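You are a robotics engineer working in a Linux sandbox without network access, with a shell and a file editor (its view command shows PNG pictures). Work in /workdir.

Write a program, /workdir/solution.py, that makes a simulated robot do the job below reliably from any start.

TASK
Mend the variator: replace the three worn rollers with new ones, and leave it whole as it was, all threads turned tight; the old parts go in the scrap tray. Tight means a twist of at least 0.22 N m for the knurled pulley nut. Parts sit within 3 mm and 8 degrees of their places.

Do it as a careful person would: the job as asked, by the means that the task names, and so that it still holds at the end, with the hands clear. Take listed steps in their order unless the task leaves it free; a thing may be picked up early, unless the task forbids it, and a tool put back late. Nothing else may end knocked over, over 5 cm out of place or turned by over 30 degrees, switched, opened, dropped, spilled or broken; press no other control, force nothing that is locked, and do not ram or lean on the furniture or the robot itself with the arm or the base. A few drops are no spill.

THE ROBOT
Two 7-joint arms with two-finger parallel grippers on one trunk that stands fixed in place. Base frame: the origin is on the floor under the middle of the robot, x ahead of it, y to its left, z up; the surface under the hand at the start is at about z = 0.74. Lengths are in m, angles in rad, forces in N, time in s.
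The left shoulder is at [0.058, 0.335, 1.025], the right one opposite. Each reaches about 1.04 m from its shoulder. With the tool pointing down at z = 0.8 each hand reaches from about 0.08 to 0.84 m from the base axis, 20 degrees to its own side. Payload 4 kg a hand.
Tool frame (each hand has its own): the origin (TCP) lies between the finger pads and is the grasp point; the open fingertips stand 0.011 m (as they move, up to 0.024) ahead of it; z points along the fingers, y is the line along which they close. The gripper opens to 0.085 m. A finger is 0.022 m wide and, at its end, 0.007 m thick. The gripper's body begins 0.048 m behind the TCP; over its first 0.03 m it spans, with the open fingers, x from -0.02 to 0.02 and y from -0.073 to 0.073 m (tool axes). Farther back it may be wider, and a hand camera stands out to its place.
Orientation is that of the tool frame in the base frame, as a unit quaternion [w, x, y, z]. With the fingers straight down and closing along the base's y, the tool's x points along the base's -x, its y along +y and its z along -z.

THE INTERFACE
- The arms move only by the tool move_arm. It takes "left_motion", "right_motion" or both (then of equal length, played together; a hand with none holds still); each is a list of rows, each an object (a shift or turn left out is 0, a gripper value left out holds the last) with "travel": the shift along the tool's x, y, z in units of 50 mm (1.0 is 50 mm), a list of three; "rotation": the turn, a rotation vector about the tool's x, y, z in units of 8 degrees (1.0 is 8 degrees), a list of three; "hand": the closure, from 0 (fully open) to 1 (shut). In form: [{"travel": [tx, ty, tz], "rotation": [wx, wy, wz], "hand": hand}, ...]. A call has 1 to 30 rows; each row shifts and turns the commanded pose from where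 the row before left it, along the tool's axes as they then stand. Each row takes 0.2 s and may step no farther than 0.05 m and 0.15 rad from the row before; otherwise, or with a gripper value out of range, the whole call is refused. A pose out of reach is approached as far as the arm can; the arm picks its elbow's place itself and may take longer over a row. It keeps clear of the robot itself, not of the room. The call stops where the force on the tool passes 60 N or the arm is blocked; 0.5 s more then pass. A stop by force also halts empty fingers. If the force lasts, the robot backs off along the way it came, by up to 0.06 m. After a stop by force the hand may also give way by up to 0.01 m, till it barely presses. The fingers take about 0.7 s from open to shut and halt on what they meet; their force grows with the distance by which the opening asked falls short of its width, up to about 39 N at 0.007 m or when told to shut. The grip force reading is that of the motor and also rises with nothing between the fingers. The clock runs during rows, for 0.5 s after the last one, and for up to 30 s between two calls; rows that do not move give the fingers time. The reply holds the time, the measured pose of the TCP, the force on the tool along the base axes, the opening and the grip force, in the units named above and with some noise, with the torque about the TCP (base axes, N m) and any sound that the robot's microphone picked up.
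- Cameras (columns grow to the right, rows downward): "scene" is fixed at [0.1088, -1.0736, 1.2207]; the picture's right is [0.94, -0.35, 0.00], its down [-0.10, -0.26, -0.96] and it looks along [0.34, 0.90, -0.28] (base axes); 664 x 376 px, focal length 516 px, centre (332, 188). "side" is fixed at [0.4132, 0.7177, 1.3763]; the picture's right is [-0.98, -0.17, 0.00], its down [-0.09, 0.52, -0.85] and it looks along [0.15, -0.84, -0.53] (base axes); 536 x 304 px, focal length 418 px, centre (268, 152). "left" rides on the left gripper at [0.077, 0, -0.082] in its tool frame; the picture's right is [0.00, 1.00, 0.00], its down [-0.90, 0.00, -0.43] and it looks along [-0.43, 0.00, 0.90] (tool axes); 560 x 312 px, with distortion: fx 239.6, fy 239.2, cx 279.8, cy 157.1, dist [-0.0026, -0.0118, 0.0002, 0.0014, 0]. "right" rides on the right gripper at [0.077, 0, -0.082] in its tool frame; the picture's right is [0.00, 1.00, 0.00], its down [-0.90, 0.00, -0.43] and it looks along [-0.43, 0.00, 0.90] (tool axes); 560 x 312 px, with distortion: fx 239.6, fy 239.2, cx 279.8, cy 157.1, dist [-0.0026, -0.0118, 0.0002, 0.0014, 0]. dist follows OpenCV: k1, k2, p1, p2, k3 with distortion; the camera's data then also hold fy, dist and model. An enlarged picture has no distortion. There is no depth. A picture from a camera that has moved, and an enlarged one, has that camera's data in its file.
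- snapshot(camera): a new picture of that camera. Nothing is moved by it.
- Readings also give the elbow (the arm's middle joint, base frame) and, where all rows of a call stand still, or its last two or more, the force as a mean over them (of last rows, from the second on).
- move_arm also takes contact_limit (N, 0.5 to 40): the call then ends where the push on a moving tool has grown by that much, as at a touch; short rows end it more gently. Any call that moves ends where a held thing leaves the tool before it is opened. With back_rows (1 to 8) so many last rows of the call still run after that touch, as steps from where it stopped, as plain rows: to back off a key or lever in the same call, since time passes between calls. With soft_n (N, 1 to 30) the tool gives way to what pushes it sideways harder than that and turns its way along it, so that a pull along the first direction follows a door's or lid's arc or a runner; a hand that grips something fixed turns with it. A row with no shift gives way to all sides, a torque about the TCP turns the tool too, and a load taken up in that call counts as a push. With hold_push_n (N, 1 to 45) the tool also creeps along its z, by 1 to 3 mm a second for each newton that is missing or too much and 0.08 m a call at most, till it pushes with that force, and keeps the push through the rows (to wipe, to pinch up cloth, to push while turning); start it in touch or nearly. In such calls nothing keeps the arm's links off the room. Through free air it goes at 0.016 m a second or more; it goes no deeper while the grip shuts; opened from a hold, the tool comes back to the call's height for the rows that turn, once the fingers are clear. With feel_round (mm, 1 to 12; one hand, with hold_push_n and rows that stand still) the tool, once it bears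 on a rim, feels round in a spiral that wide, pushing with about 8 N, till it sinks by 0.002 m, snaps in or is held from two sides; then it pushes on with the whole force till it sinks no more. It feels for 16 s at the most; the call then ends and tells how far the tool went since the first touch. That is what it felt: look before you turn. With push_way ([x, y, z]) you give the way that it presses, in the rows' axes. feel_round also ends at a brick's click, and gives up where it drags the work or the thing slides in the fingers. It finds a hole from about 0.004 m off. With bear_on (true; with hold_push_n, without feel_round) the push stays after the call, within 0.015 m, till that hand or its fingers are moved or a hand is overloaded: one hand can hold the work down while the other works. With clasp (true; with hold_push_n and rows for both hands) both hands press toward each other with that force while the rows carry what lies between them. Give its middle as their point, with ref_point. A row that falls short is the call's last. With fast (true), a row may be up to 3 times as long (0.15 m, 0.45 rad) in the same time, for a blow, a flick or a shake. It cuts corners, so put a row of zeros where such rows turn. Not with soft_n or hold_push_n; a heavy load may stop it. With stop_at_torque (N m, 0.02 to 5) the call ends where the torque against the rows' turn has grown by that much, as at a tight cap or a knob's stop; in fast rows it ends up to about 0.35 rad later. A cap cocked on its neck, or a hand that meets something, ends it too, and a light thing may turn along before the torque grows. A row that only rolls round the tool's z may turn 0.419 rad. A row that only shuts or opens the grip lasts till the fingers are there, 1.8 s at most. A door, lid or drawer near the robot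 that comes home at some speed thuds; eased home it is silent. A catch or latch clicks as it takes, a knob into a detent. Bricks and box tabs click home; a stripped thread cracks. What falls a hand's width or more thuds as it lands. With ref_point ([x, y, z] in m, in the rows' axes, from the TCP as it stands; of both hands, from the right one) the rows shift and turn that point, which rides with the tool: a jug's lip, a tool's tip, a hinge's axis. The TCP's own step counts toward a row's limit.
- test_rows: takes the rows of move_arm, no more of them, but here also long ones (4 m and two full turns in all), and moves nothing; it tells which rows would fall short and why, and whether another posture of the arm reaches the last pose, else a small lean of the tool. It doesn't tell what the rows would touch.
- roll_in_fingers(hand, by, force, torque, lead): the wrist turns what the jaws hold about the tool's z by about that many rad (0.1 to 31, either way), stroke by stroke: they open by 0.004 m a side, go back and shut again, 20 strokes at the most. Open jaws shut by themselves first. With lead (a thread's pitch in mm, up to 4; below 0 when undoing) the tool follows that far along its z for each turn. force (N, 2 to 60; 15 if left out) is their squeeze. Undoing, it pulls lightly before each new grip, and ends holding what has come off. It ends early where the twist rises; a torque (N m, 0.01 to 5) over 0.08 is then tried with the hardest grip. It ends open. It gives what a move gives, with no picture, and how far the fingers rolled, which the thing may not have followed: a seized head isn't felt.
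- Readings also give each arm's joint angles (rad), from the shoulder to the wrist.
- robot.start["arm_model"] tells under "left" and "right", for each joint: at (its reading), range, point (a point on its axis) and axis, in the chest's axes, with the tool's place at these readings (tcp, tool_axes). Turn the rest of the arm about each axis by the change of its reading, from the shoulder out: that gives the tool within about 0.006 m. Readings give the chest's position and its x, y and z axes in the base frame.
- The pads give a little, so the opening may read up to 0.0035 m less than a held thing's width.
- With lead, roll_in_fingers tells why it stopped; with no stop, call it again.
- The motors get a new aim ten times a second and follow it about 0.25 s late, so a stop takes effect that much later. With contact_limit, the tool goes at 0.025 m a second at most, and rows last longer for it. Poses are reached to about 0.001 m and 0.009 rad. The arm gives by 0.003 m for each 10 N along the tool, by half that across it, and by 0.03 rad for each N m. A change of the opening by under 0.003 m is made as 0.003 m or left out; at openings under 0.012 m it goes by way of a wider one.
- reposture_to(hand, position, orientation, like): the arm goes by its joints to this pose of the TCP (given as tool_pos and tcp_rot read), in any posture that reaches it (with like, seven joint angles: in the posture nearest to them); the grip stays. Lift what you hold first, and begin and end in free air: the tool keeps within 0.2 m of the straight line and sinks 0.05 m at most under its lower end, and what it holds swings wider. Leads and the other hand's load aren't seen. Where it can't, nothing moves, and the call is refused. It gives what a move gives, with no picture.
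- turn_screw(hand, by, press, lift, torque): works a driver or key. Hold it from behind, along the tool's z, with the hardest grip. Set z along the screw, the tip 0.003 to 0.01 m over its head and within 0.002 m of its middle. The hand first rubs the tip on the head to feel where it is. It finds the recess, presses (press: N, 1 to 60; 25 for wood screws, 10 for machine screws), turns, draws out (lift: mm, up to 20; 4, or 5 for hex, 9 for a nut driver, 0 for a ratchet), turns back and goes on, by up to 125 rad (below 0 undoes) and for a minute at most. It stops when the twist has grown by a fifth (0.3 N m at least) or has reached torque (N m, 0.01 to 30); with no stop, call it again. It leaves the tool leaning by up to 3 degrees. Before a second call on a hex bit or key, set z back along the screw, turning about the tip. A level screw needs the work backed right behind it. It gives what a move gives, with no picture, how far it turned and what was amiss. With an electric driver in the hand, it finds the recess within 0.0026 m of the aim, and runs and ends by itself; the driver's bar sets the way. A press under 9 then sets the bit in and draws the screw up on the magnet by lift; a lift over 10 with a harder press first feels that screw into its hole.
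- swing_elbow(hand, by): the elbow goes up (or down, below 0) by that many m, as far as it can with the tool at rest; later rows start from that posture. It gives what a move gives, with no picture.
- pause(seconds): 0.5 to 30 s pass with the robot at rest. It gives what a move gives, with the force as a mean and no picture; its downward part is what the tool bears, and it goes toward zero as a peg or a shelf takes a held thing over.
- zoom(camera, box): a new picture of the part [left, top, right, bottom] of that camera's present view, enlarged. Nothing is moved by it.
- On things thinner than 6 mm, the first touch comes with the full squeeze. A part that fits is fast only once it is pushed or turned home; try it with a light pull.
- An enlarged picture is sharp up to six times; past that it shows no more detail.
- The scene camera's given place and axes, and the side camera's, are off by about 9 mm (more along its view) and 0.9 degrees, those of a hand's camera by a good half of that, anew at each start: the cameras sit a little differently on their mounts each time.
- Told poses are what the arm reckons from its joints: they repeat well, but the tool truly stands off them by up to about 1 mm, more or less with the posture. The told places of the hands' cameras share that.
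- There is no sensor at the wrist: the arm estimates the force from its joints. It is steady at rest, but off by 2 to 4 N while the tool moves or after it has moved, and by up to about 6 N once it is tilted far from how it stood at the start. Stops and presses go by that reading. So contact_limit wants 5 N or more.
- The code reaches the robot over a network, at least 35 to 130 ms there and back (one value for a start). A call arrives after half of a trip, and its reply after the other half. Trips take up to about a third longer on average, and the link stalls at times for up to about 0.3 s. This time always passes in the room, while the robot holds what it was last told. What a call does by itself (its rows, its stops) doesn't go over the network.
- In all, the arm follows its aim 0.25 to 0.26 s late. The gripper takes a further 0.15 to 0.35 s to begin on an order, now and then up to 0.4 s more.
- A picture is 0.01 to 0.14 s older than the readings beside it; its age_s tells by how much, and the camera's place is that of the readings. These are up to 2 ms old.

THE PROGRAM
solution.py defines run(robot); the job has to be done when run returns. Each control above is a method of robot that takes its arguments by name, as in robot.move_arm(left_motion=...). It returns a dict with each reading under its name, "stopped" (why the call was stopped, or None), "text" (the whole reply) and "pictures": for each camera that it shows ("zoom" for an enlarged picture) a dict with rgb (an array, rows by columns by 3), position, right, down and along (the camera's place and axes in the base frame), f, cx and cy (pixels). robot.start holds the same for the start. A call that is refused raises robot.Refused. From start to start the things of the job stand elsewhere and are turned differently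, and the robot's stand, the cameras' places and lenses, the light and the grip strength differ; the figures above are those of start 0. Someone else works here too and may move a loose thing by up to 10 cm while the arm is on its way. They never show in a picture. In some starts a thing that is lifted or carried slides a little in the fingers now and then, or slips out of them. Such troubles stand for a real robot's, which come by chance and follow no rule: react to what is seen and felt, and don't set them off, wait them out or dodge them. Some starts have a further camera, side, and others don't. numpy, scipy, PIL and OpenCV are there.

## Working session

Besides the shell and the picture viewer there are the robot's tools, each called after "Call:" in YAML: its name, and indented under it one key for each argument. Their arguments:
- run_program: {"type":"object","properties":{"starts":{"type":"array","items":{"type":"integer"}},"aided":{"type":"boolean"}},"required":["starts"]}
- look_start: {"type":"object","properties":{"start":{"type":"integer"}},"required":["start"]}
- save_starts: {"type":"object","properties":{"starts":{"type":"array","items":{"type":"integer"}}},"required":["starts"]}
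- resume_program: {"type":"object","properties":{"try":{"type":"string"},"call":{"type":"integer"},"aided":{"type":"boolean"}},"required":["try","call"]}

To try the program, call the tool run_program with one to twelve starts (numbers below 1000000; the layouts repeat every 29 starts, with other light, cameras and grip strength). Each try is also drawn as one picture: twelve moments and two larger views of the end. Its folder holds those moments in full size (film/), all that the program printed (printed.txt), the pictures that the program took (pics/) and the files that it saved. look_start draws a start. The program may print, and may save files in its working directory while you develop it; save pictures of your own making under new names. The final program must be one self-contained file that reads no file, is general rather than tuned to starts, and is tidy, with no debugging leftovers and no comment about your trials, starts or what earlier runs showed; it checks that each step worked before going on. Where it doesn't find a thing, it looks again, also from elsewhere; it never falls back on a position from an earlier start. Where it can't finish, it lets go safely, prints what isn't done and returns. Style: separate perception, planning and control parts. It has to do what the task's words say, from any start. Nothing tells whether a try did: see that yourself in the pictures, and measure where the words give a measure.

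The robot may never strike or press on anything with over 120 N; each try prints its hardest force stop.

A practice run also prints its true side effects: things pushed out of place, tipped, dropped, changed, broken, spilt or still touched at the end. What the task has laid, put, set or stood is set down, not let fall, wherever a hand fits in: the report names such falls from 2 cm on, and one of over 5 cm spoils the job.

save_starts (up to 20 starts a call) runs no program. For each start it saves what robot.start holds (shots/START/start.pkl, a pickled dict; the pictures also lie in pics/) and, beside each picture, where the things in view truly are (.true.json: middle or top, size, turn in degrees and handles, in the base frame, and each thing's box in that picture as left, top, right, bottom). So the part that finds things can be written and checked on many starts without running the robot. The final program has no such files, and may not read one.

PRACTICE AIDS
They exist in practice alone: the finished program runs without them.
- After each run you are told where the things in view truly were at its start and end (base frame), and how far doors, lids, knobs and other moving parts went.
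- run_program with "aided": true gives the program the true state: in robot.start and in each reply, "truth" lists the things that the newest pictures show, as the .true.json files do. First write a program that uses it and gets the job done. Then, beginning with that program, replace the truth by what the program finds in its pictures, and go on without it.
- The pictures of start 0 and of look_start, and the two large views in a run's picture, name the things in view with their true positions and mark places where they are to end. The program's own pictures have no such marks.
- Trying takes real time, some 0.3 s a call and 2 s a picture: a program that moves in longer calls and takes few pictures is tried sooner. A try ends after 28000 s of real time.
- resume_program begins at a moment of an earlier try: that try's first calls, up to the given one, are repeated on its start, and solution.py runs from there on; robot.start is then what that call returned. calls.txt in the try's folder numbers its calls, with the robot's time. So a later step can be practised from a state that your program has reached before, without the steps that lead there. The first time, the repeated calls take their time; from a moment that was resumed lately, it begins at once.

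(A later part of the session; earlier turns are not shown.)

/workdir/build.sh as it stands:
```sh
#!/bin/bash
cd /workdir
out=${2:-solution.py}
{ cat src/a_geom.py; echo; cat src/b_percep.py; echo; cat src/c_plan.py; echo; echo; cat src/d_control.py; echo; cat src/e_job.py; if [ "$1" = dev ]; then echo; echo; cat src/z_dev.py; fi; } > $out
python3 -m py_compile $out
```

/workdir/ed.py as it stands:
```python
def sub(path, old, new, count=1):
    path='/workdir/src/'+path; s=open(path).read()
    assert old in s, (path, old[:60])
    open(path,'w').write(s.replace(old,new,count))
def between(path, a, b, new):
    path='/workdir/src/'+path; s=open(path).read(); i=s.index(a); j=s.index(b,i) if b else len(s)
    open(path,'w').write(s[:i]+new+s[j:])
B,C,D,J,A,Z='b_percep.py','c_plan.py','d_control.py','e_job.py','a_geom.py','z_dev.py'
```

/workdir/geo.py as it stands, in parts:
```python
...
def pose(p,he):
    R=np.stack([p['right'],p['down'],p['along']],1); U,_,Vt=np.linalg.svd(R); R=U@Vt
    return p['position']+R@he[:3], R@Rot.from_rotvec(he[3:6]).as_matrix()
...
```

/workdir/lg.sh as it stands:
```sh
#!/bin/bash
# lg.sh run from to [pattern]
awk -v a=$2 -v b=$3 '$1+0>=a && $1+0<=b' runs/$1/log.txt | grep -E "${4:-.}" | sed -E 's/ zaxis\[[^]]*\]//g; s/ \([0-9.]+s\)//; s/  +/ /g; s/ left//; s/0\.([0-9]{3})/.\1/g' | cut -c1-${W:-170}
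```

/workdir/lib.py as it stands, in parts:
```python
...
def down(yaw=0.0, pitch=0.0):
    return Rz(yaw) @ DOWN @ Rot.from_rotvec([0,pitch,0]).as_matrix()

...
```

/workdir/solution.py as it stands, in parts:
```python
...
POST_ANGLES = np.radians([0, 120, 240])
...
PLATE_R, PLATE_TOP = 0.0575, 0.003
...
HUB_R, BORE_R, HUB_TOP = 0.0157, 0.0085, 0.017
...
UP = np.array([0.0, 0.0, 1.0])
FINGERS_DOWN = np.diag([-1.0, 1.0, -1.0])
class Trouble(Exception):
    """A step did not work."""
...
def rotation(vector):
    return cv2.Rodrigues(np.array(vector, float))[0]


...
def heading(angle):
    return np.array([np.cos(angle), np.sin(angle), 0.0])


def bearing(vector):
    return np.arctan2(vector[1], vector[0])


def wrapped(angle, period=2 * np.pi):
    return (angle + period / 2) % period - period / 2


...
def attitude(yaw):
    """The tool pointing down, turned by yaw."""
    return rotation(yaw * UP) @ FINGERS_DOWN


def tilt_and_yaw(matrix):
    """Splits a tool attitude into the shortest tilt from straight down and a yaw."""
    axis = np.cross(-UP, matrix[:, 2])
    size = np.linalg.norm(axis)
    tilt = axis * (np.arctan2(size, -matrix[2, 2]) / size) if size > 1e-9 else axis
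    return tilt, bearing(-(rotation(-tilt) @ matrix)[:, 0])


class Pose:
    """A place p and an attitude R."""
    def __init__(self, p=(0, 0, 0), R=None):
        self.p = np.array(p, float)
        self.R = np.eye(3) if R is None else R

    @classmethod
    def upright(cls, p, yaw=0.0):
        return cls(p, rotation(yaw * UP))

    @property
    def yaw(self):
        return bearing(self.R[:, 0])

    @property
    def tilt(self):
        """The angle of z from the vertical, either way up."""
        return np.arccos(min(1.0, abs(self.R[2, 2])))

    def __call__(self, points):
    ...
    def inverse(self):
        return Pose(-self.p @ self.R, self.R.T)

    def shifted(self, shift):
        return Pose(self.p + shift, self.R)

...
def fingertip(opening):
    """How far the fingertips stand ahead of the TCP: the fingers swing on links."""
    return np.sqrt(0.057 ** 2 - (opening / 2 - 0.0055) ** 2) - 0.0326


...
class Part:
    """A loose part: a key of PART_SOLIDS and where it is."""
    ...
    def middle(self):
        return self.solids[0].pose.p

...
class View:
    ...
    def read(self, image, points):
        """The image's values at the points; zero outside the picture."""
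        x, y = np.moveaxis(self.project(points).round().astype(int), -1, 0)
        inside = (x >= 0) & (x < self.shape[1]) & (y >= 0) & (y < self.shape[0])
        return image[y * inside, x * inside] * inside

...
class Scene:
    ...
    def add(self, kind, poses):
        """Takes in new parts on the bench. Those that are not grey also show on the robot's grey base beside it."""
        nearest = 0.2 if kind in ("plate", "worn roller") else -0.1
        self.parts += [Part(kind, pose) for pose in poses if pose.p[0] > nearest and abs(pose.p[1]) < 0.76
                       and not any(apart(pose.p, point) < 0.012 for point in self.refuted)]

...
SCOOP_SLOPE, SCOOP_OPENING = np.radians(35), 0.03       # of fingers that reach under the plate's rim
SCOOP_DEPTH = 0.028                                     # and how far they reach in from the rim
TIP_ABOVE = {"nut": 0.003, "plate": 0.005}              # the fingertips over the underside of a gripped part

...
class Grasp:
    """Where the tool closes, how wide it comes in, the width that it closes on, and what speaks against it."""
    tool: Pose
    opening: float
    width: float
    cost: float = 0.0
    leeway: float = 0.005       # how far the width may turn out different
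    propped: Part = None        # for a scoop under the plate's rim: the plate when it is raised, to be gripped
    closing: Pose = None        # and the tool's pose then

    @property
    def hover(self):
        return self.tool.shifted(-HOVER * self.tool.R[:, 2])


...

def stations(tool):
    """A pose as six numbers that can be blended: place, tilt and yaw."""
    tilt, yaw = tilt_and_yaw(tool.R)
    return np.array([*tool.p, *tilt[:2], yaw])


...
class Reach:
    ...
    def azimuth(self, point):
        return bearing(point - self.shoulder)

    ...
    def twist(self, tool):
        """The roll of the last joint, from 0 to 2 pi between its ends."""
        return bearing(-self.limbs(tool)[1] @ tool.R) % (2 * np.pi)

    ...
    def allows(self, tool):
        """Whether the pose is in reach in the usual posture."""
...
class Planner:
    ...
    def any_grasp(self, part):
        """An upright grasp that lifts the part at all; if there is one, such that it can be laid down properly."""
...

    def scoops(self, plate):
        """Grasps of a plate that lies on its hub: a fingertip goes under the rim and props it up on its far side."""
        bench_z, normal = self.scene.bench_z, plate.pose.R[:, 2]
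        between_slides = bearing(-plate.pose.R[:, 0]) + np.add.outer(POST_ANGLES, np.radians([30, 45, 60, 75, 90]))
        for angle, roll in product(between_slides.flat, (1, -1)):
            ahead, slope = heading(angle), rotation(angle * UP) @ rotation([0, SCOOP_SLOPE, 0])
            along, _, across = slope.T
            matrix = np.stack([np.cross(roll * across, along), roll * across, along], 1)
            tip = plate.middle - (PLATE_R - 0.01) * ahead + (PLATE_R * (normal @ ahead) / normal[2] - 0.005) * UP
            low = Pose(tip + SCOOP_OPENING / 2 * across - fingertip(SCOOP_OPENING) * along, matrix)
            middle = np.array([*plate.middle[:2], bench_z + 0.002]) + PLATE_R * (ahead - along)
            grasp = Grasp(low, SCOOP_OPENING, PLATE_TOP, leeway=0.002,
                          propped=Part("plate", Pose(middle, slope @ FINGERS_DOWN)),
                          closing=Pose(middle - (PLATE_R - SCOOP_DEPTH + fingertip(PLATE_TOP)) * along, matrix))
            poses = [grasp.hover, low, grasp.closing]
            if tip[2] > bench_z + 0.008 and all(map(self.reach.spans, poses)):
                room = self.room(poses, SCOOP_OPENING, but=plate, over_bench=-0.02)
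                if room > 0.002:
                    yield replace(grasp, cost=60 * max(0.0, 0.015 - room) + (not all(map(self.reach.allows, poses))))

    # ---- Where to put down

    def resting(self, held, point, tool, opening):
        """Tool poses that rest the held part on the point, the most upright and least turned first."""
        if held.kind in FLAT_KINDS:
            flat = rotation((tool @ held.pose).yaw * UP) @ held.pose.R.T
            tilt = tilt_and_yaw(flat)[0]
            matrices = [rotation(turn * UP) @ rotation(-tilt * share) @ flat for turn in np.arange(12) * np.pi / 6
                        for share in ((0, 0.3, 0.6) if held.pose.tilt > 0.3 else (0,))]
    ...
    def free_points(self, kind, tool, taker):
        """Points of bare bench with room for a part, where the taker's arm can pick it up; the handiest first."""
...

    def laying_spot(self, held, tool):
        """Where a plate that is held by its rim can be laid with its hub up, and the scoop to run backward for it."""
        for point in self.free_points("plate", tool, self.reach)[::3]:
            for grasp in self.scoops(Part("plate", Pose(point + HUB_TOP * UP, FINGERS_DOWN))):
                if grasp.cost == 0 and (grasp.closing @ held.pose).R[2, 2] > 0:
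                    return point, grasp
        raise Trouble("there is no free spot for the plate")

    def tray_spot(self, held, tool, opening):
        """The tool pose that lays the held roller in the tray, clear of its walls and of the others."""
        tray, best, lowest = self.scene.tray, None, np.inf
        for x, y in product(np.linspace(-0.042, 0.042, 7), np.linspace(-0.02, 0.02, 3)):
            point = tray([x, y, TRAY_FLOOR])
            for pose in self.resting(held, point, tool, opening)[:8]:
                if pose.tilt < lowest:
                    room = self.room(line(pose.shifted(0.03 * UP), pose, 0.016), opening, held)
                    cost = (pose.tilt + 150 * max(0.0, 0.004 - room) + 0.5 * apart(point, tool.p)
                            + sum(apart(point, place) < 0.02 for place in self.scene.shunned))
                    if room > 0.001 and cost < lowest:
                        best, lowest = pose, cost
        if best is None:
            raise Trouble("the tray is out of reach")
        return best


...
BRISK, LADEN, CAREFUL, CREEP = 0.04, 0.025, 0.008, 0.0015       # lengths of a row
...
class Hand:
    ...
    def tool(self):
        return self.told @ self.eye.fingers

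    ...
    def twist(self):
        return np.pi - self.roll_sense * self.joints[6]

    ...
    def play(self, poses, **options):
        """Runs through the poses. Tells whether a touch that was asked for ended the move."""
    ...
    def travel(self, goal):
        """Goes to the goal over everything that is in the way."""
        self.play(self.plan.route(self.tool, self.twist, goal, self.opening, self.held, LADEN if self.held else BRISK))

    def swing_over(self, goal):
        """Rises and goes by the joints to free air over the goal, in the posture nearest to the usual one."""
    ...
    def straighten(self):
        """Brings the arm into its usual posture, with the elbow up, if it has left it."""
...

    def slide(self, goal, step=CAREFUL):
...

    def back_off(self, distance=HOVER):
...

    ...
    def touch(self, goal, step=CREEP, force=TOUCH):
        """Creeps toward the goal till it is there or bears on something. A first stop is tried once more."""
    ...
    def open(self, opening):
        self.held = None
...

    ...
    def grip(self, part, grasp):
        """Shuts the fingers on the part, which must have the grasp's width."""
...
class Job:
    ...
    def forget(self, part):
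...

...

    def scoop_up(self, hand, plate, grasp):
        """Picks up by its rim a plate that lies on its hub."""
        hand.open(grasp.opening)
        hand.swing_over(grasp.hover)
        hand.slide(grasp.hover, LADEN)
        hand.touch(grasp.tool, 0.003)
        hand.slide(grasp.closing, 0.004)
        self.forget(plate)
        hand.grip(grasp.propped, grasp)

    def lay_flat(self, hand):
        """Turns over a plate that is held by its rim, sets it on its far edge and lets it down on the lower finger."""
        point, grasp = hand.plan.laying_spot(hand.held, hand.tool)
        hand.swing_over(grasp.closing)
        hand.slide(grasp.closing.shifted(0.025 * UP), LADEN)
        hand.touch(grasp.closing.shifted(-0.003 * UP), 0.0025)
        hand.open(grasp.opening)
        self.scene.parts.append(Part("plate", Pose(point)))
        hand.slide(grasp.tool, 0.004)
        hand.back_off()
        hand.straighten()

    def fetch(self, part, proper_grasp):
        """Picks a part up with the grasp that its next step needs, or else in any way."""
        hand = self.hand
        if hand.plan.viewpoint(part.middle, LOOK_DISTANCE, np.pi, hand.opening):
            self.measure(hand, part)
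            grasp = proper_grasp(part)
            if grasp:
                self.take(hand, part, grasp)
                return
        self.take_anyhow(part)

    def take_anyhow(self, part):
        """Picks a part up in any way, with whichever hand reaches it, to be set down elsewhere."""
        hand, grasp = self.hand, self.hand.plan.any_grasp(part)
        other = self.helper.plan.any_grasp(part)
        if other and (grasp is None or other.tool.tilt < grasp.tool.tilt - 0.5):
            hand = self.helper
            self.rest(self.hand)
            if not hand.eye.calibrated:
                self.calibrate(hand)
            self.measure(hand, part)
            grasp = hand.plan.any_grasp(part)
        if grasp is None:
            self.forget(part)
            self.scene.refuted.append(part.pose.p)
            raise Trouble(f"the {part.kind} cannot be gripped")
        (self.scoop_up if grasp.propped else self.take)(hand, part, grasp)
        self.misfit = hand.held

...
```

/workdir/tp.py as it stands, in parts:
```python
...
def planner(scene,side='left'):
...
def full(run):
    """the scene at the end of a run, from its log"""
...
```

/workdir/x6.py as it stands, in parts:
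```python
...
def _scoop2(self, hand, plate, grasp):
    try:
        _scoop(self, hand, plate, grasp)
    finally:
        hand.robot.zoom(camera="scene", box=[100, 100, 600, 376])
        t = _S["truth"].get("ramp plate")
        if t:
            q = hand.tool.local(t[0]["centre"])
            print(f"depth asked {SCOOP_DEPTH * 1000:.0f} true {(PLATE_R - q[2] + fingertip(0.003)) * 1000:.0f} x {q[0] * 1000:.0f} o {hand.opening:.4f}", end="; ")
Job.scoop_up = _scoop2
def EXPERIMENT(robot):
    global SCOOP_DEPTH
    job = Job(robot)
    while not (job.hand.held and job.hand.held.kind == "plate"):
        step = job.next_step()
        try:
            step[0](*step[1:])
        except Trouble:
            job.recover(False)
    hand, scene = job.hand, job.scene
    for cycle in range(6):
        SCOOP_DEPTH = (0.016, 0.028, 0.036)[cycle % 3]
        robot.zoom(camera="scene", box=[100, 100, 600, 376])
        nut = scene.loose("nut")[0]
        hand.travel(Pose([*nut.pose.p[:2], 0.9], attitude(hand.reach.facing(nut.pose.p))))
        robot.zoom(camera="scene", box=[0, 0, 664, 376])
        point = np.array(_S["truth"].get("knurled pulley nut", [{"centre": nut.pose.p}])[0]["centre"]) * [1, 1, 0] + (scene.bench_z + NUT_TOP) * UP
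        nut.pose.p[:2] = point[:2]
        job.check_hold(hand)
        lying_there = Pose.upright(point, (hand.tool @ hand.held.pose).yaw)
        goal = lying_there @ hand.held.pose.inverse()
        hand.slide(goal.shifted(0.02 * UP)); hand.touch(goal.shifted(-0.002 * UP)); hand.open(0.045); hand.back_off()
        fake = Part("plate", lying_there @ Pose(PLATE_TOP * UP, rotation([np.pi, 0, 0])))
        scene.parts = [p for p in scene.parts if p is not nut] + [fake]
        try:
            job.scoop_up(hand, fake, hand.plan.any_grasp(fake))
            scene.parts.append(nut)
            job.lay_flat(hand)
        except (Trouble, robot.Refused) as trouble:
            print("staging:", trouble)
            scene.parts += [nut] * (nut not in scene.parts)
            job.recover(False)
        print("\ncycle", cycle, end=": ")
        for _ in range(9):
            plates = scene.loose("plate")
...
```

```bash
cd /workdir && W=220 ./lg.sh 033_start1 300 420 "swing_over|locate plate|TROUBLE|scoop_up|any_grasp|>>" | head -14; cat > e_.py <<'EOF'
from ed import *
sub(C, "SCOOP_DEPTH = 0.028                                     # and how far they reach in from the rim\n",
       "RIM_HOLD, DEEP_HOLD = 0.008, 0.028                      # how far they reach in from the rim, at first and then\n")
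between(C, "    propped: Part = None", "    @property\n    def hover", '''    propping: Pose = None       # for a scoop under the plate's rim: the tool's pose when it has raised that side

''')
between(C, "    def scoops(self, plate):", "    # ---- Where to put down", '''    def scoops(self, plate):
        """Grasps of a plate that lies on its hub: a fingertip goes under the rim and props it up on its far side."""
        bench_z, normal = self.scene.bench_z, plate.pose.R[:, 2]
        between_slides = bearing(-plate.pose.R[:, 0]) + np.add.outer(POST_ANGLES, np.radians([30, 45, 60, 75, 90]))
        for angle, roll in product(between_slides.flat, (1, -1)):
            ahead, (along, _, across) = heading(angle), (rotation(angle * UP) @ rotation([0, SCOOP_SLOPE, 0])).T
            matrix = np.stack([np.cross(roll * across, along), roll * across, along], 1)
            tip = plate.middle - (PLATE_R - 0.01) * ahead + (PLATE_R * (normal @ ahead) / normal[2] - 0.005) * UP
            low = Pose(tip + SCOOP_OPENING / 2 * across - fingertip(SCOOP_OPENING) * along, matrix)
            edge = np.array([*plate.middle[:2], bench_z + 0.002]) + (PLATE_R + 0.006) * ahead
            propping = Pose(edge - matrix @ by_rim(RIM_HOLD)([PLATE_R, 0, PLATE_TOP / 2]), matrix)
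            grasp = Grasp(low, SCOOP_OPENING, PLATE_TOP, leeway=0.002, propping=propping)
            poses = [grasp.hover, low, propping, standing_up(propping)[-1]]
            if tip[2] > bench_z + 0.008 and all(map(self.reach.spans, poses)):
                room = self.room(poses, SCOOP_OPENING, but=plate, over_bench=-0.02)
                aside = abs(wrapped(angle - self.reach.azimuth(low.p)))
                if room > 0.002:
                    yield replace(grasp, cost=60 * max(0.0, 0.015 - room) + 0.3 * aside
                                  + (not all(map(self.reach.allows, poses))))

''')
sub(C, '''def stations(tool):''', '''def by_rim(depth):
    """The pose, in the tool frame, of a plate that the fingers hold that far in from its rim, hub toward y."""
    return Pose([0, -PLATE_TOP / 2, fingertip(PLATE_TOP) - depth + PLATE_R], np.roll(np.eye(3), 2, 0))


def standing_up(tool):
    """The poses that swing a plate, held by its rim, up on its far edge till the tool points down."""
    edge = Pose(tool(by_rim(RIM_HOLD)([PLATE_R, 0, PLATE_TOP / 2])))
    return [edge @ Pose(R=rotation(-share * tilt_and_yaw(tool.R)[0])) @ edge.inverse() @ tool
            for share in np.linspace(0, 1, 15)[1:]]


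def stations(tool):''')
between(C, "    def laying_spot(self, held, tool):", "    def tray_spot", '''    def laying_spot(self, held, tool):
        """Where a plate that is held by its rim can be laid with its hub up, and the scoop to run backward for it."""
        spots = [(grasp.cost + 0.01 * rank, point, grasp)
                 for rank, point in enumerate(self.free_points("plate", tool, self.reach)[:120:4])
                 for grasp in self.scoops(Part("plate", Pose(point + HUB_TOP * UP, FINGERS_DOWN)))
                 if grasp.cost < 1 and (grasp.tool @ held.pose).R[2, 2] > 0]
        if not spots:
            raise Trouble("there is no free spot for the plate")
        return min(spots, key=lambda spot: spot[0])[1:]

''')
between(J, "    def scoop_up(self, hand, plate, grasp):", "    def fetch(self", '''    def scoop_up(self, hand, plate, grasp):
        """Picks up a plate that lies on its hub: lifts its rim, stands it on its edge and takes a deeper hold."""
        hand.open(grasp.opening)
        if hand.reach.allows(grasp.hover):
            hand.travel(grasp.hover)
        else:
            hand.swing_over(grasp.hover)
            hand.slide(grasp.hover, LADEN)
        hand.touch(grasp.tool, 0.003)
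        hand.slide(grasp.propping, 0.004)
        self.forget(plate)
        hub_down = Pose(R=rotation(np.pi * (grasp.tool.R[2, 1] > 0) * UP))
        hand.grip(Part("plate", hand.tool @ hub_down @ by_rim(RIM_HOLD)), grasp)
        hand.play(standing_up(hand.tool))
        hand.open(0.014)
        hand.touch(hand.tool.shifted((RIM_HOLD - DEEP_HOLD) * UP), 0.004)
        hand.grip(Part("plate", hand.tool @ hub_down @ by_rim(DEEP_HOLD)), grasp)
        hand.back_off()

    def lay_flat(self, hand):
        """Sets a plate that is held by its rim on its far edge, hub up, and lets it down on the lower finger."""
        point, grasp = hand.plan.laying_spot(hand.held, hand.tool)
        propping = grasp.propping @ Pose((DEEP_HOLD - RIM_HOLD) * UP)
        hand.travel(propping.shifted(0.02 * UP))
        hand.touch(propping.shifted(-0.003 * UP), 0.0025)
        hand.open(grasp.opening)
        self.scene.parts.append(Part("plate", Pose(point)))
        hand.slide(grasp.tool, 0.004)
        hand.back_off()
        hand.straighten()

''')
sub(J, "other.tool.tilt < grasp.tool.tilt - 0.5)", "other.tool.tilt + other.cost < grasp.tool.tilt + grasp.cost - 0.6)")
sub(J, "if grasp.propped else", "if grasp.propping else")
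EOF
python3 e_.py && python3 - <<'EOF'
s=open('x6.py').read()
s=s.replace("asked {SCOOP_DEPTH * 1000:.0f} ","").replace("    global SCOOP_DEPTH\n","").replace("        SCOOP_DEPTH = (0.016, 0.028, 0.036)[cycle % 3]\n","")
s=s.replace("            job.scoop_up(hand, fake, hand.plan.any_grasp(fake))\n","            job.scoop_up(hand, fake, hand.plan.any_grasp(fake))\n")
open('x6.py','w').write(s)
EOF
./build.sh dev && cat x6.py >> solution.py; cat > v_.py <<'EOF'
from tp import *
s,L=full('028_start8'); s.parts=[]
print(by_rim(.008).R, by_rim(.008)([PLATE_R,0,PLATE_TOP/2]))
for side in ('left','right'):
  pl=planner(s,side)
  for p in ((.646,.271),(.46,.157),(.42,0),(.39,.08),(.56,-.2),(.5,.4),(.3,.2),(.75,.3)):
    part=Part('plate',Pose([*p,.757],rotation(.3*UP)@FINGERS_DOWN)); t=time.time(); g=pl.any_grasp(part)
    print(side,p,g and (round(g.cost,2),pl.reach.allows(g.hover),round(np.degrees(bearing(g.tool.R[:,2]))),round(pl.reach.twist(g.tool),2),g.propping.p-g.tool.p,standing_up(g.propping)[-1].p,standing_up(g.propping)[-1].tilt),round(time.time()-t,1))
  for hub in (0,np.pi):
    held=Part('plate',Pose(R=rotation(hub*UP))@by_rim(.028)); t=time.time(); pt,g=pl.laying_spot(held,Pose([.5,.1,.9],attitude(0)))
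    print('lay',pt,g.cost,np.degrees(bearing(g.tool.R[:,2])),pl.reach.twist(g.tool),time.time()-t)
EOF
python3 v_.py
```

```text
 339.0 #87 any_grasp plate:P(.5950,.2640,.7564|y14.8) -> G(P(.6103,.3202,.7746|y-15.2) o.030 w.003) 
 339.0 #87 scoop_up plate:P(.5950,.2640,.7564|y14.8) G(P(.6103,.3202,.7746|y-15.2) o.030 w.003)
 346.0 #90 swing_over P(.6199,.3558,.8004|y-15.2) at P(.6203,.3563,1.0204|y-15.0) tw2.93/2.64 o.0304 F[-0.8, -0.4, -1.2]
 369.8 #97 swing_over P(.5640,.4195,.8121|y180.0) at P(.5639,.4196,1.0197|y-179.9) tw5.71/5.64 o.0032 F[-0.1, 1.9, -3.1]
 392.0 #109 locate plate:P(.5640,.3760,.7394|y0.0) [V107, V109] .7394 -> P(.5640,.3662,.7568|y149.7) 
 392.0 #109 any_grasp plate:P(.5640,.3662,.7568|y149.7) -> G(P(.5794,.4224,.7747|y-15.3) o.030 w.003) 
 392.0 #109 any_grasp plate:P(.5640,.3662,.7568|y149.7) -> G(P(.5077,.3515,.7752|y104.7) o.030 w.003) 
 392.0 #109 scoop_up plate:P(.5640,.3662,.7568|y149.7) G(P(.5794,.4224,.7747|y-15.3) o.030 w.003)
 405.8 #119 locate plate:P(.5640,.3662,.7568|y149.7) [V117, V119] .7394 -> P(.5640,.3662,.7566|y149.7) 
 405.8 #119 any_grasp plate:P(.5640,.3662,.7566|y149.7) -> G(P(.5794,.4224,.7744|y-15.3) o.030 w.003) 
 405.8 #119 any_grasp plate:P(.5640,.3662,.7566|y149.7) -> G(P(.5077,.3514,.7752|y104.7) o.030 w.003) 
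 405.8 #119 scoop_up plate:P(.5640,.3662,.7566|y149.7) G(P(.5794,.4224,.7744|y-15.3) o.030 w.003)
 419.4 #129 locate plate:P(.5640,.3662,.7566|y149.7) [V127, V129] .7394 -> P(.5641,.3662,.7569|y149.7) 
 419.4 #129 any_grasp plate:P(.5641,.3662,.7569|y149.7) -> G(P(.5795,.4223,.7750|y-15.3) o.030 w.003) 
[[0. 1. 0.]
 [0. 0. 1.]
 [1. 0. 0.]] [0.     0.     0.1313]
left (0.646, 0.271) (np.float64(0.38), np.True_, -73, np.float64(2.21), array([ 0.0042, -0.0136,  0.0421]), array([0.6648, 0.2103, 0.8732]), np.float64(0.0)) 0.1
left (0.46, 0.157) (np.float64(0.41), np.True_, 47, np.float64(4.39), array([0.0097, 0.0104, 0.0421]), array([0.5032, 0.2036, 0.8732]), np.float64(0.0)) 0.1
left (0.42, 0) (np.float64(0.51), np.True_, 47, np.float64(4.14), array([0.0097, 0.0104, 0.0421]), array([0.4632, 0.0466, 0.8732]), np.float64(0.0)) 0.1
left (0.39, 0.08) (np.float64(0.49), np.True_, 47, np.float64(4.32), array([0.0097, 0.0104, 0.0421]), array([0.4332, 0.1266, 0.8732]), np.float64(0.0)) 0.1
left (0.56, -0.2) None 0.0
left (0.5, 0.4) (np.float64(0.38), np.True_, -58, np.float64(1.85), array([ 0.0076, -0.012 ,  0.0421]), array([0.5338, 0.3463, 0.8732]), np.float64(1.4901161193847656e-08)) 0.1
left (0.3, 0.2) (np.float64(0.46), np.True_, 47, np.float64(4.66), array([0.0097, 0.0104, 0.0421]), array([0.3432, 0.2466, 0.8732]), np.float64(0.0)) 0.1
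left (0.75, 0.3) (np.float64(0.74), np.True_, 77, np.float64(3.62), array([0.0032, 0.0139, 0.0421]), array([0.7641, 0.3619, 0.8732]), np.float64(1.4901161193847656e-08)) 0.0
lay [0.452  0.088  0.7399] 0.3369894741445854 -90.00000000000001 1.7656137760955926 3.555773973464966
lay [0.516  0.36   0.7399] 0.3320163611084309 59.99999999999999 4.551457892086286 3.202394723892212
right (0.646, 0.271) None 0.0
right (0.46, 0.157) (np.float64(0.36), np.True_, -13, np.float64(2.3), array([ 0.0139, -0.0032,  0.0421]), array([0.5219, 0.1429, 0.8732]), np.float64(0.0)) 0.1
right (0.42, 0) (np.float64(0.37), np.True_, 107, np.float64(4.35), array([-0.0042,  0.0136,  0.0421]), array([0.4012, 0.0607, 0.8732]), np.float64(1.4901161193847656e-08)) 0.1
right (0.39, 0.08) (np.float64(0.37), np.True_, -13, np.float64(2.03), array([ 0.0139, -0.0032,  0.0421]), array([0.4519, 0.0659, 0.8732]), np.float64(0.0)) 0.1
right (0.56, -0.2) (np.float64(0.36), np.True_, 77, np.float64(4.31), array([0.0032, 0.0139, 0.0421]), array([ 0.5741, -0.1381,  0.8732]), np.float64(1.4901161193847656e-08)) 0.1
right (0.5, 0.4) None 0.0
right (0.3, 0.2) (np.float64(1.15), np.False_, 92, np.float64(1.59), array([-0.0005,  0.0142,  0.0421]), array([0.2976, 0.2635, 0.8732]), np.float64(1.4901161193847656e-08)) 0.1
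right (0.75, 0.3) None 0.0
lay [0.452  0.12   0.7399] 0.44339439183521695 -30.00000000000003 2.349886505773723 1.613645315170288
lay [0.292  0.264  0.7399] 0.45280555153399377 149.99999999999997 3.794364385838561 1.5950074195861816
```

Call:
run_program:
  starts: [1,8]
  aided: true

```text
start 1: the program ran to its end; ended at 1125 s after 471 calls; force stops 0; side effects: ramp plate is still touched; picture: runs/034_start1/film.png
truly, at the start (base frame, m): blue roller middle [0.465, -0.079, 0.751], turned -81.0 degrees; blue roller middle [0.725, 0.151, 0.751], turned -142.0 degrees; yellow roller middle [0.61, 0.148, 0.801], turned 90.0 degrees; blue roller middle [0.522, 0.063, 0.751], turned -66.0 degrees; yellow roller middle [0.577, 0.091, 0.801], turned -150.0 degrees; ramp plate middle [0.611, 0.11, 0.822], turned -90.0 degrees; knurled pulley nut middle [0.61, 0.11, 0.838], turned -90.0 degrees; worn roller middle [0.577, 0.129, 0.801], turned 150.0 degrees; scrap tray top [0.635, -0.139, 0.744], turned -91.0 degrees; roller cradle middle [0.54, -0.11, 0.745], turned -90.0 degrees; roller cradle middle [0.68, 0.33, 0.745], turned -90.0 degrees; scrap tray middle [0.635, -0.139, 0.754], turned -91.0 degrees; roller cradle middle [0.73, -0.11, 0.745], turned -90.0 degrees
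truly, at the end (base frame, m): blue roller middle [0.465, -0.079, 0.751], turned -81.0 degrees; yellow roller middle [0.643, 0.091, 0.801], turned -30.0 degrees; blue roller middle [0.569, -0.055, 0.751], turned 8.0 degrees; yellow roller middle [0.61, 0.148, 0.801], turned 90.0 degrees; blue roller middle [0.522, 0.063, 0.751], turned -66.0 degrees; yellow roller middle [0.577, 0.091, 0.801], turned -150.0 degrees; ramp plate middle [0.596, 0.372, 0.778], turned -150.0 degrees; knurled pulley nut middle [0.594, 0.264, 0.747], turned -90.0 degrees; worn roller middle [0.61, 0.072, 0.801], turned -90.0 degrees; worn roller middle [0.643, 0.129, 0.801], turned 30.0 degrees; worn roller middle [0.577, 0.129, 0.801], turned 150.0 degrees; scrap tray top [0.636, -0.139, 0.744], turned -91.0 degrees; roller cradle middle [0.68, 0.33, 0.745], turned -90.0 degrees; leaflet middle [0.893, 0.04, 0.873], turned -96.0 degrees
depth true 25 x 2 o 0.0028; 
cycle 0: depth true 26 x 3 o 0.0028; OKdepth true 26 x 3 o 0.0028; 
cycle 1: depth true 25 x -2 o 0.0028; OKdepth true 25 x 3 o 0.0028; 
cycle 2: depth true -26 x 1 o 0.0300; [take_loose: the fingers missed the plate] depth true 26 x 3 o 0.0028; OKdepth true 25 x 4 o 0.0028; 
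cycle 3: depth true 24 x -3 o 0.0028; OKdepth true -47 x 58 o 0.0368; staging: the plate slipped out of the fingers

cycle 4: depth true -1 x 19 o 0.0300; [take_loose: the fingers missed the plate] depth true 5 x 8 o 0.0032; [take_loose: the left arm did not get there (out of reach)] [put_aside: the plate slipped out of the fingers] depth true 28 x -2 o 0.0028; 
1125s END

start 8: the program ran to its end; ended at 602 s after 217 calls; force stops 0; side effects: none; picture: runs/034_start8/film.png
truly, at the start (base frame, m): blue roller middle [0.439, 0.056, 0.751], turned -110.0 degrees; blue roller middle [0.76, 0.138, 0.751], turned -131.0 degrees; blue roller middle [0.539, 0.01, 0.751], turned -158.0 degrees; yellow roller middle [0.577, 0.091, 0.801], turned -150.0 degrees; ramp plate middle [0.61, 0.11, 0.822], turned -90.0 degrees; knurled pulley nut middle [0.61, 0.11, 0.838], turned -90.0 degrees; worn roller middle [0.61, 0.072, 0.801], turned -90.0 degrees; scrap tray top [0.651, -0.082, 0.744], turned -89.0 degrees; roller cradle middle [0.54, -0.11, 0.745], turned -90.0 degrees; scrap tray middle [0.651, -0.082, 0.754], turned -89.0 degrees; roller cradle middle [0.73, -0.11, 0.745], turned -90.0 degrees
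truly, at the end (base frame, m): blue roller middle [0.439, 0.056, 0.751], turned -110.0 degrees; yellow roller middle [0.643, 0.091, 0.801], turned -30.0 degrees; blue roller middle [0.76, 0.138, 0.751], turned -131.0 degrees; yellow roller middle [0.61, 0.148, 0.801], turned 90.0 degrees; blue roller middle [0.539, 0.01, 0.751], turned -158.0 degrees; yellow roller middle [0.577, 0.091, 0.801], turned -150.0 degrees; ramp plate middle [0.72, 0.303, 0.756], turned -81.0 degrees; knurled pulley nut middle [0.597, 0.261, 0.747], turned -29.0 degrees; worn roller middle [0.61, 0.072, 0.801], turned -90.0 degrees; worn roller middle [0.643, 0.129, 0.801], turned 30.0 degrees; worn roller middle [0.577, 0.129, 0.801], turned 150.0 degrees; scrap tray top [0.651, -0.082, 0.744], turned -89.0 degrees; scrap tray middle [0.651, -0.082, 0.754], turned -89.0 degrees; leaflet middle [0.916, 0.066, 0.873], turned -88.0 degrees; roller cradle middle [0.685, 0.345, 0.745], turned -88.0 degrees; roller cradle middle [0.73, -0.11, 0.745], turned -90.0 degrees
depth true 23 x 6 o 0.0300; staging: the fingers missed the plate

cycle 0: [find_missing: a plate cannot be found] depth true -8 x 4 o 0.0300; [take_loose: the fingers missed the plate] depth true 3 x -1 o 0.0300; [take_loose: the fingers missed the plate] depth true -28 x 7 o 0.0369; [take_loose: the plate slipped out of the fingers] depth true -29 x 94 o 0.0369; [take_loose: the plate slipped out of the fingers] 
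602s END
```

```bash
cd /workdir && W=210 ./lg.sh 034_start8 330 620 "swing_over|locate plate|TROUBLE|scoop_up|grip|touch|>>" | cut -c1-210 | head -34; echo; W=210 ./lg.sh 034_start1 600 1130 "locate plate|TROUBLE|scoop_up|>>|laying" | head -40
```

```text
 332.4 #83 scoop_up plate:P(.5980,.2440,.7573|y12.8) G(P(.5851,.3008,.7755|y12.8) o.030 w.003)
 341.1 #86 touch P(.5851,.3008,.7755|y12.8) .0030 -> False err_mm [ 0. -0.4 -0.3] F[-1.9, -1.4, 2.0]
 346.1 #88 grip plate:P(.6023,.2273,.7765|y-77.1) G(P(.5851,.3008,.7755|y12.8) o.030 w.003) at P(.5886,.2874,.8175|y12.6) tw2.52/2.18 o.0027 F[-1.5, -2.9, 0.0]
 352.6 #91 touch P(.6113,.1818,.8540|y12.5) .0040 -> False err_mm [ 0.5 0.2 -0.1] F[-1.2, -2.4, 2.7]
 356.1 #93 !! TROUBLE grip the fingers missed the plate .006
 401.8 #120 !! TROUBLE find_missing a plate cannot be found 
 433.1 #139 locate plate:P(.6211,.1970,.7768|y129.4) [V137, V139] .7403 -> P(.6241,.2006,.7787|y133.0) TRUE err_mm [ 1.1 4.6 15.2] yaw 101.0 tilt 140
 433.1 #139 scoop_up plate:P(.6241,.2006,.7787|y133.0) G(P(.5670,.1858,.8167|y103.0) o.030 w.003)
 449.7 #142 swing_over P(.5311,.1775,.8425|y103.0) at P(.5309,.1776,1.0196|y103.2) tw0.62/0.64 o.0300 F[-1.4, -1.9, 1.3]
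 455.8 #144 touch P(.5670,.1858,.8167|y103.0) .0030 -> False err_mm [ 0.4 0. -1.2] F[-5.6, -2.4, 2.8]
 460.7 #147 !! TROUBLE grip the fingers missed the plate 0.0
 488.3 #163 locate plate:P(.6530,.2148,.7733|y-116.7) [V161, V163] .7403 -> P(.6528,.2144,.7736|y129.9) TRUE err_mm [ 0.8 4.4 16.1] yaw 99.0 tilt 147
 488.3 #163 scoop_up plate:P(.6528,.2144,.7736|y129.9) G(P(.5950,.2031,.8091|y99.9) o.030 w.003)
 504.1 #166 swing_over P(.5587,.1967,.8349|y99.9) at P(.5584,.1966,1.0201|y100.1) tw0.65/0.63 o.0300 F[-2.9, -2.1, 1.4]
 510.0 #168 touch P(.5950,.2031,.8091|y99.9) .0030 -> False err_mm [-0.3 0.5 -0.4] F[-4.6, -2.3, 3.6]
 515.0 #171 !! TROUBLE grip the fingers missed the plate 0.0
 537.5 #185 locate plate:P(.6557,.2133,.7572|y124.8) [V183, V185] .7403 -> P(.6560,.2134,.7579|y124.7) TRUE err_mm [-0. 0.4 17.4] yaw 95.0 tilt 179
 537.5 #185 scoop_up plate:P(.6560,.2134,.7579|y124.7) G(P(.6512,.2713,.7750|y4.7) o.030 w.003)
 549.3 #188 touch P(.6512,.2713,.7750|y4.7) .0030 -> False err_mm [ 1.3 -0.7 0.1] F[-1.9, -0.5, -0.2]
 554.2 #190 grip plate:P(.6571,.1969,.7759|y-85.3) G(P(.6512,.2713,.7750|y4.7) o.030 w.003) at P(.6527,.2577,.8170|y4.8) tw2.41/2.38 o.0033 F[-1.3, -2.3, 0.5]
 557.1 #191 >> move_arm ['stopped in row 10 (left hand): the held thing the tool; the commanded pose is now the measured one']
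 559.5 #193 !! TROUBLE scoop_up the plate slipped out of the fingers 
 578.7 #207 locate plate:P(.6642,.1990,.7562|y134.5) [V205, V207] .7403 -> P(.6639,.2001,.7581|y134.4) TRUE err_mm [-0.1 0.1 17.6] yaw 105.0 tilt 179
 578.7 #207 scoop_up plate:P(.6639,.2001,.7581|y134.4) G(P(.6494,.2565,.7749|y14.4) o.030 w.003)
 589.4 #210 touch P(.6494,.2565,.7749|y14.4) .0030 -> False err_mm [-0.6 -0.2 -1.1] F[-3.0, -0.2, -0.3]
 594.3 #212 grip plate:P(.6678,.1833,.7767|y-75.6) G(P(.6494,.2565,.7749|y14.4) o.030 w.003) at P(.6525,.2428,.8176|y14.4) tw2.34/2.32 o.0033 F[-1.3, -1.4, -3.2]
 599.1 #214 >> move_arm ['stopped in row 2 (left hand): the held thing the tool; the commanded pose is now the measured one']
 601.7 #216 !! TROUBLE scoop_up the plate slipped out of the fingers 

 618.5 #220 scoop_up plate:P(.5940,.2640,.7565|y15.6) G(P(.5784,.3201,.7747|y15.6) o.030 w.003)
 642.1 #231 laying_spot plate:P(-.0001,.0022,.0539|y97.6) P(.6103,.2040,.8986|y15.3) -> [[.628 .472 .7395], G(P(.6129,.4158,.7747|y-15.0) o.030 w.003)] 
 667.4 #243 locate plate:P(.6280,.4720,.7395|y0.0) [V241, V243] .7395 -> P(.6320,.4758,.7570|y-133.6) 
 667.4 #243 scoop_up plate:P(.6320,.4758,.7570|y-133.6) G(P(.5898,.5159,.7751|y46.4) o.030 w.003)
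 694.4 #254 !! TROUBLE grip the fingers missed the plate 0.0
 713.9 #268 locate plate:P(.6161,.4920,.7554|y-119.9) [V266, V268] .7395 -> P(.6166,.4914,.7570|y-120.0) TRUE err_mm [-0.4 0.4 17.5] yaw 91.0 tilt 180
 713.9 #268 scoop_up plate:P(.6166,.4914,.7570|y-120.0) G(P(.6166,.4332,.7752|y0.0) o.030 w.003)
 740.1 #279 laying_spot plate:P(.0000,-.0011,.0537|y89.9) P(.6173,.5538,.8976|y-0.1) -> [[0.5 0.36 .7395], G(P(.4709,.4104,.7747|y30.0) o.030 w.003)] 
 767.0 #291 locate plate:P(.5000,.3600,.7395|y0.0) [V289, V291] .7395 -> P(.5050,.3544,.7397|y26.8) TRUE err_mm [-1. -0.6 0.2] yaw -63.0 tilt 0
 790.7 #305 scoop_up plate:P(.5940,.2640,.7565|y14.9) G(P(.5790,.3203,.7747|y14.9) o.030 w.003)
 814.5 #316 laying_spot plate:P(-.0003,.0009,.0542|y97.6) P(.6104,.2037,.8992|y15.2) -> [[.612 .488 .7395], G(P(.5969,.4318,.7747|y-15.0) o.030 w.003)] 
 841.8 #328 locate plate:P(.6120,.4880,.7395|y0.0) [V326, V328] .7395 -> P(.6164,.4928,.7567|y-134.0) 
 841.8 #328 scoop_up plate:P(.6164,.4928,.7567|y-134.0) G(P(.5745,.5333,.7750|y46.0) o.030 w.003)
 868.3 #339 laying_spot plate:P(-.0001,.0016,.0540|y158.1) P(.6618,.4497,.8996|y46.3) -> [[.452 .216 .7395], G(P(.4108,.1748,.7747|y-45.0) o.030 w.003)] 
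 898.8 #353 locate plate:P(.4520,.2160,.7395|y0.0) [V351, V353] .7395 -> P(.4554,.2232,.7397|y11.2) TRUE err_mm [-0.6 0.2 0.2] yaw -78.0 tilt 0
 923.1 #368 scoop_up plate:P(.5940,.2640,.7565|y15.1) G(P(.5789,.3202,.7747|y15.1) o.030 w.003)
 947.1 #378 >> move_arm ['stopped in row 7 (left hand): the held thing the tool; the commanded pose is now the measured one']
 949.9 #380 !! TROUBLE scoop_up the plate slipped out of the fingers 
 966.2 #394 locate plate:P(.6834,.1727,.7768|y153.0) [V392, V394] .7395 -> P(.6832,.1730,.7785|y152.9) TRUE err_mm [ 3.2 3. 16. ] yaw 128.0 tilt 145
 966.2 #394 scoop_up plate:P(.6832,.1730,.7785|y152.9) G(P(.6641,.2275,.7821|y17.9) o.030 w.003)
 981.7 #400 !! TROUBLE grip the fingers missed the plate 0.0
1005.1 #416 locate plate:P(.7025,.1674,.7556|y170.0) [V414, V416] .7395 -> P(.7029,.1682,.7573|y170.0) TRUE err_mm [-0.1 -0.8 16.8] yaw 140.0 tilt 179
1005.1 #416 scoop_up plate:P(.7029,.1682,.7573|y170.0) G(P(.6829,.2230,.7764|y20.0) o.030 w.003)
1024.1 #423 !! TROUBLE scoop_up the arm did not get there (out of reach) 
1027.3 #426 laying_spot plate:P(-.0014,.0067,.0741|y116.2) P(.7257,.1119,.9196|y19.3) -> [[.436 .136 .7395], G(P(.3856,.1069,.7747|y-60.0) o.030 w.003)] 
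1036.0 #427 >> move_arm ['heard: thud', 'stopped in row 25 (left hand): the held thing the tool; the commanded pose is now the measured one']
1038.6 #429 !! TROUBLE travel the plate slipped out of the fingers 
1059.3 #442 locate plate:P(.5050,.2147,.7546|y163.6) [V440, V442] .7395 -> P(.5034,.2145,.7568|y163.6) TRUE err_mm [-0.6 -0.5 17.3] yaw 134.0 tilt 180
1059.3 #442 scoop_up plate:P(.5034,.2145,.7568|y163.6) G(P(.4612,.1743,.7751|y-46.4) o.030 w.003)
1085.7 #453 laying_spot plate:P(.0001,-.0016,.0537|y78.9) P(.5514,.2566,.8966|y-46.4) -> [[.596 .376 .7395], G(P(.5669,.4264,.7747|y30.0) o.030 w.003)] 
1114.6 #465 locate plate:P(.5960,.3760,.7395|y0.0) [V463, V465] .7395 -> P(.5958,.3717,.7396|y-60.3) TRUE err_mm [-0.2 0.7 0.1] yaw -150.0 tilt 0
```

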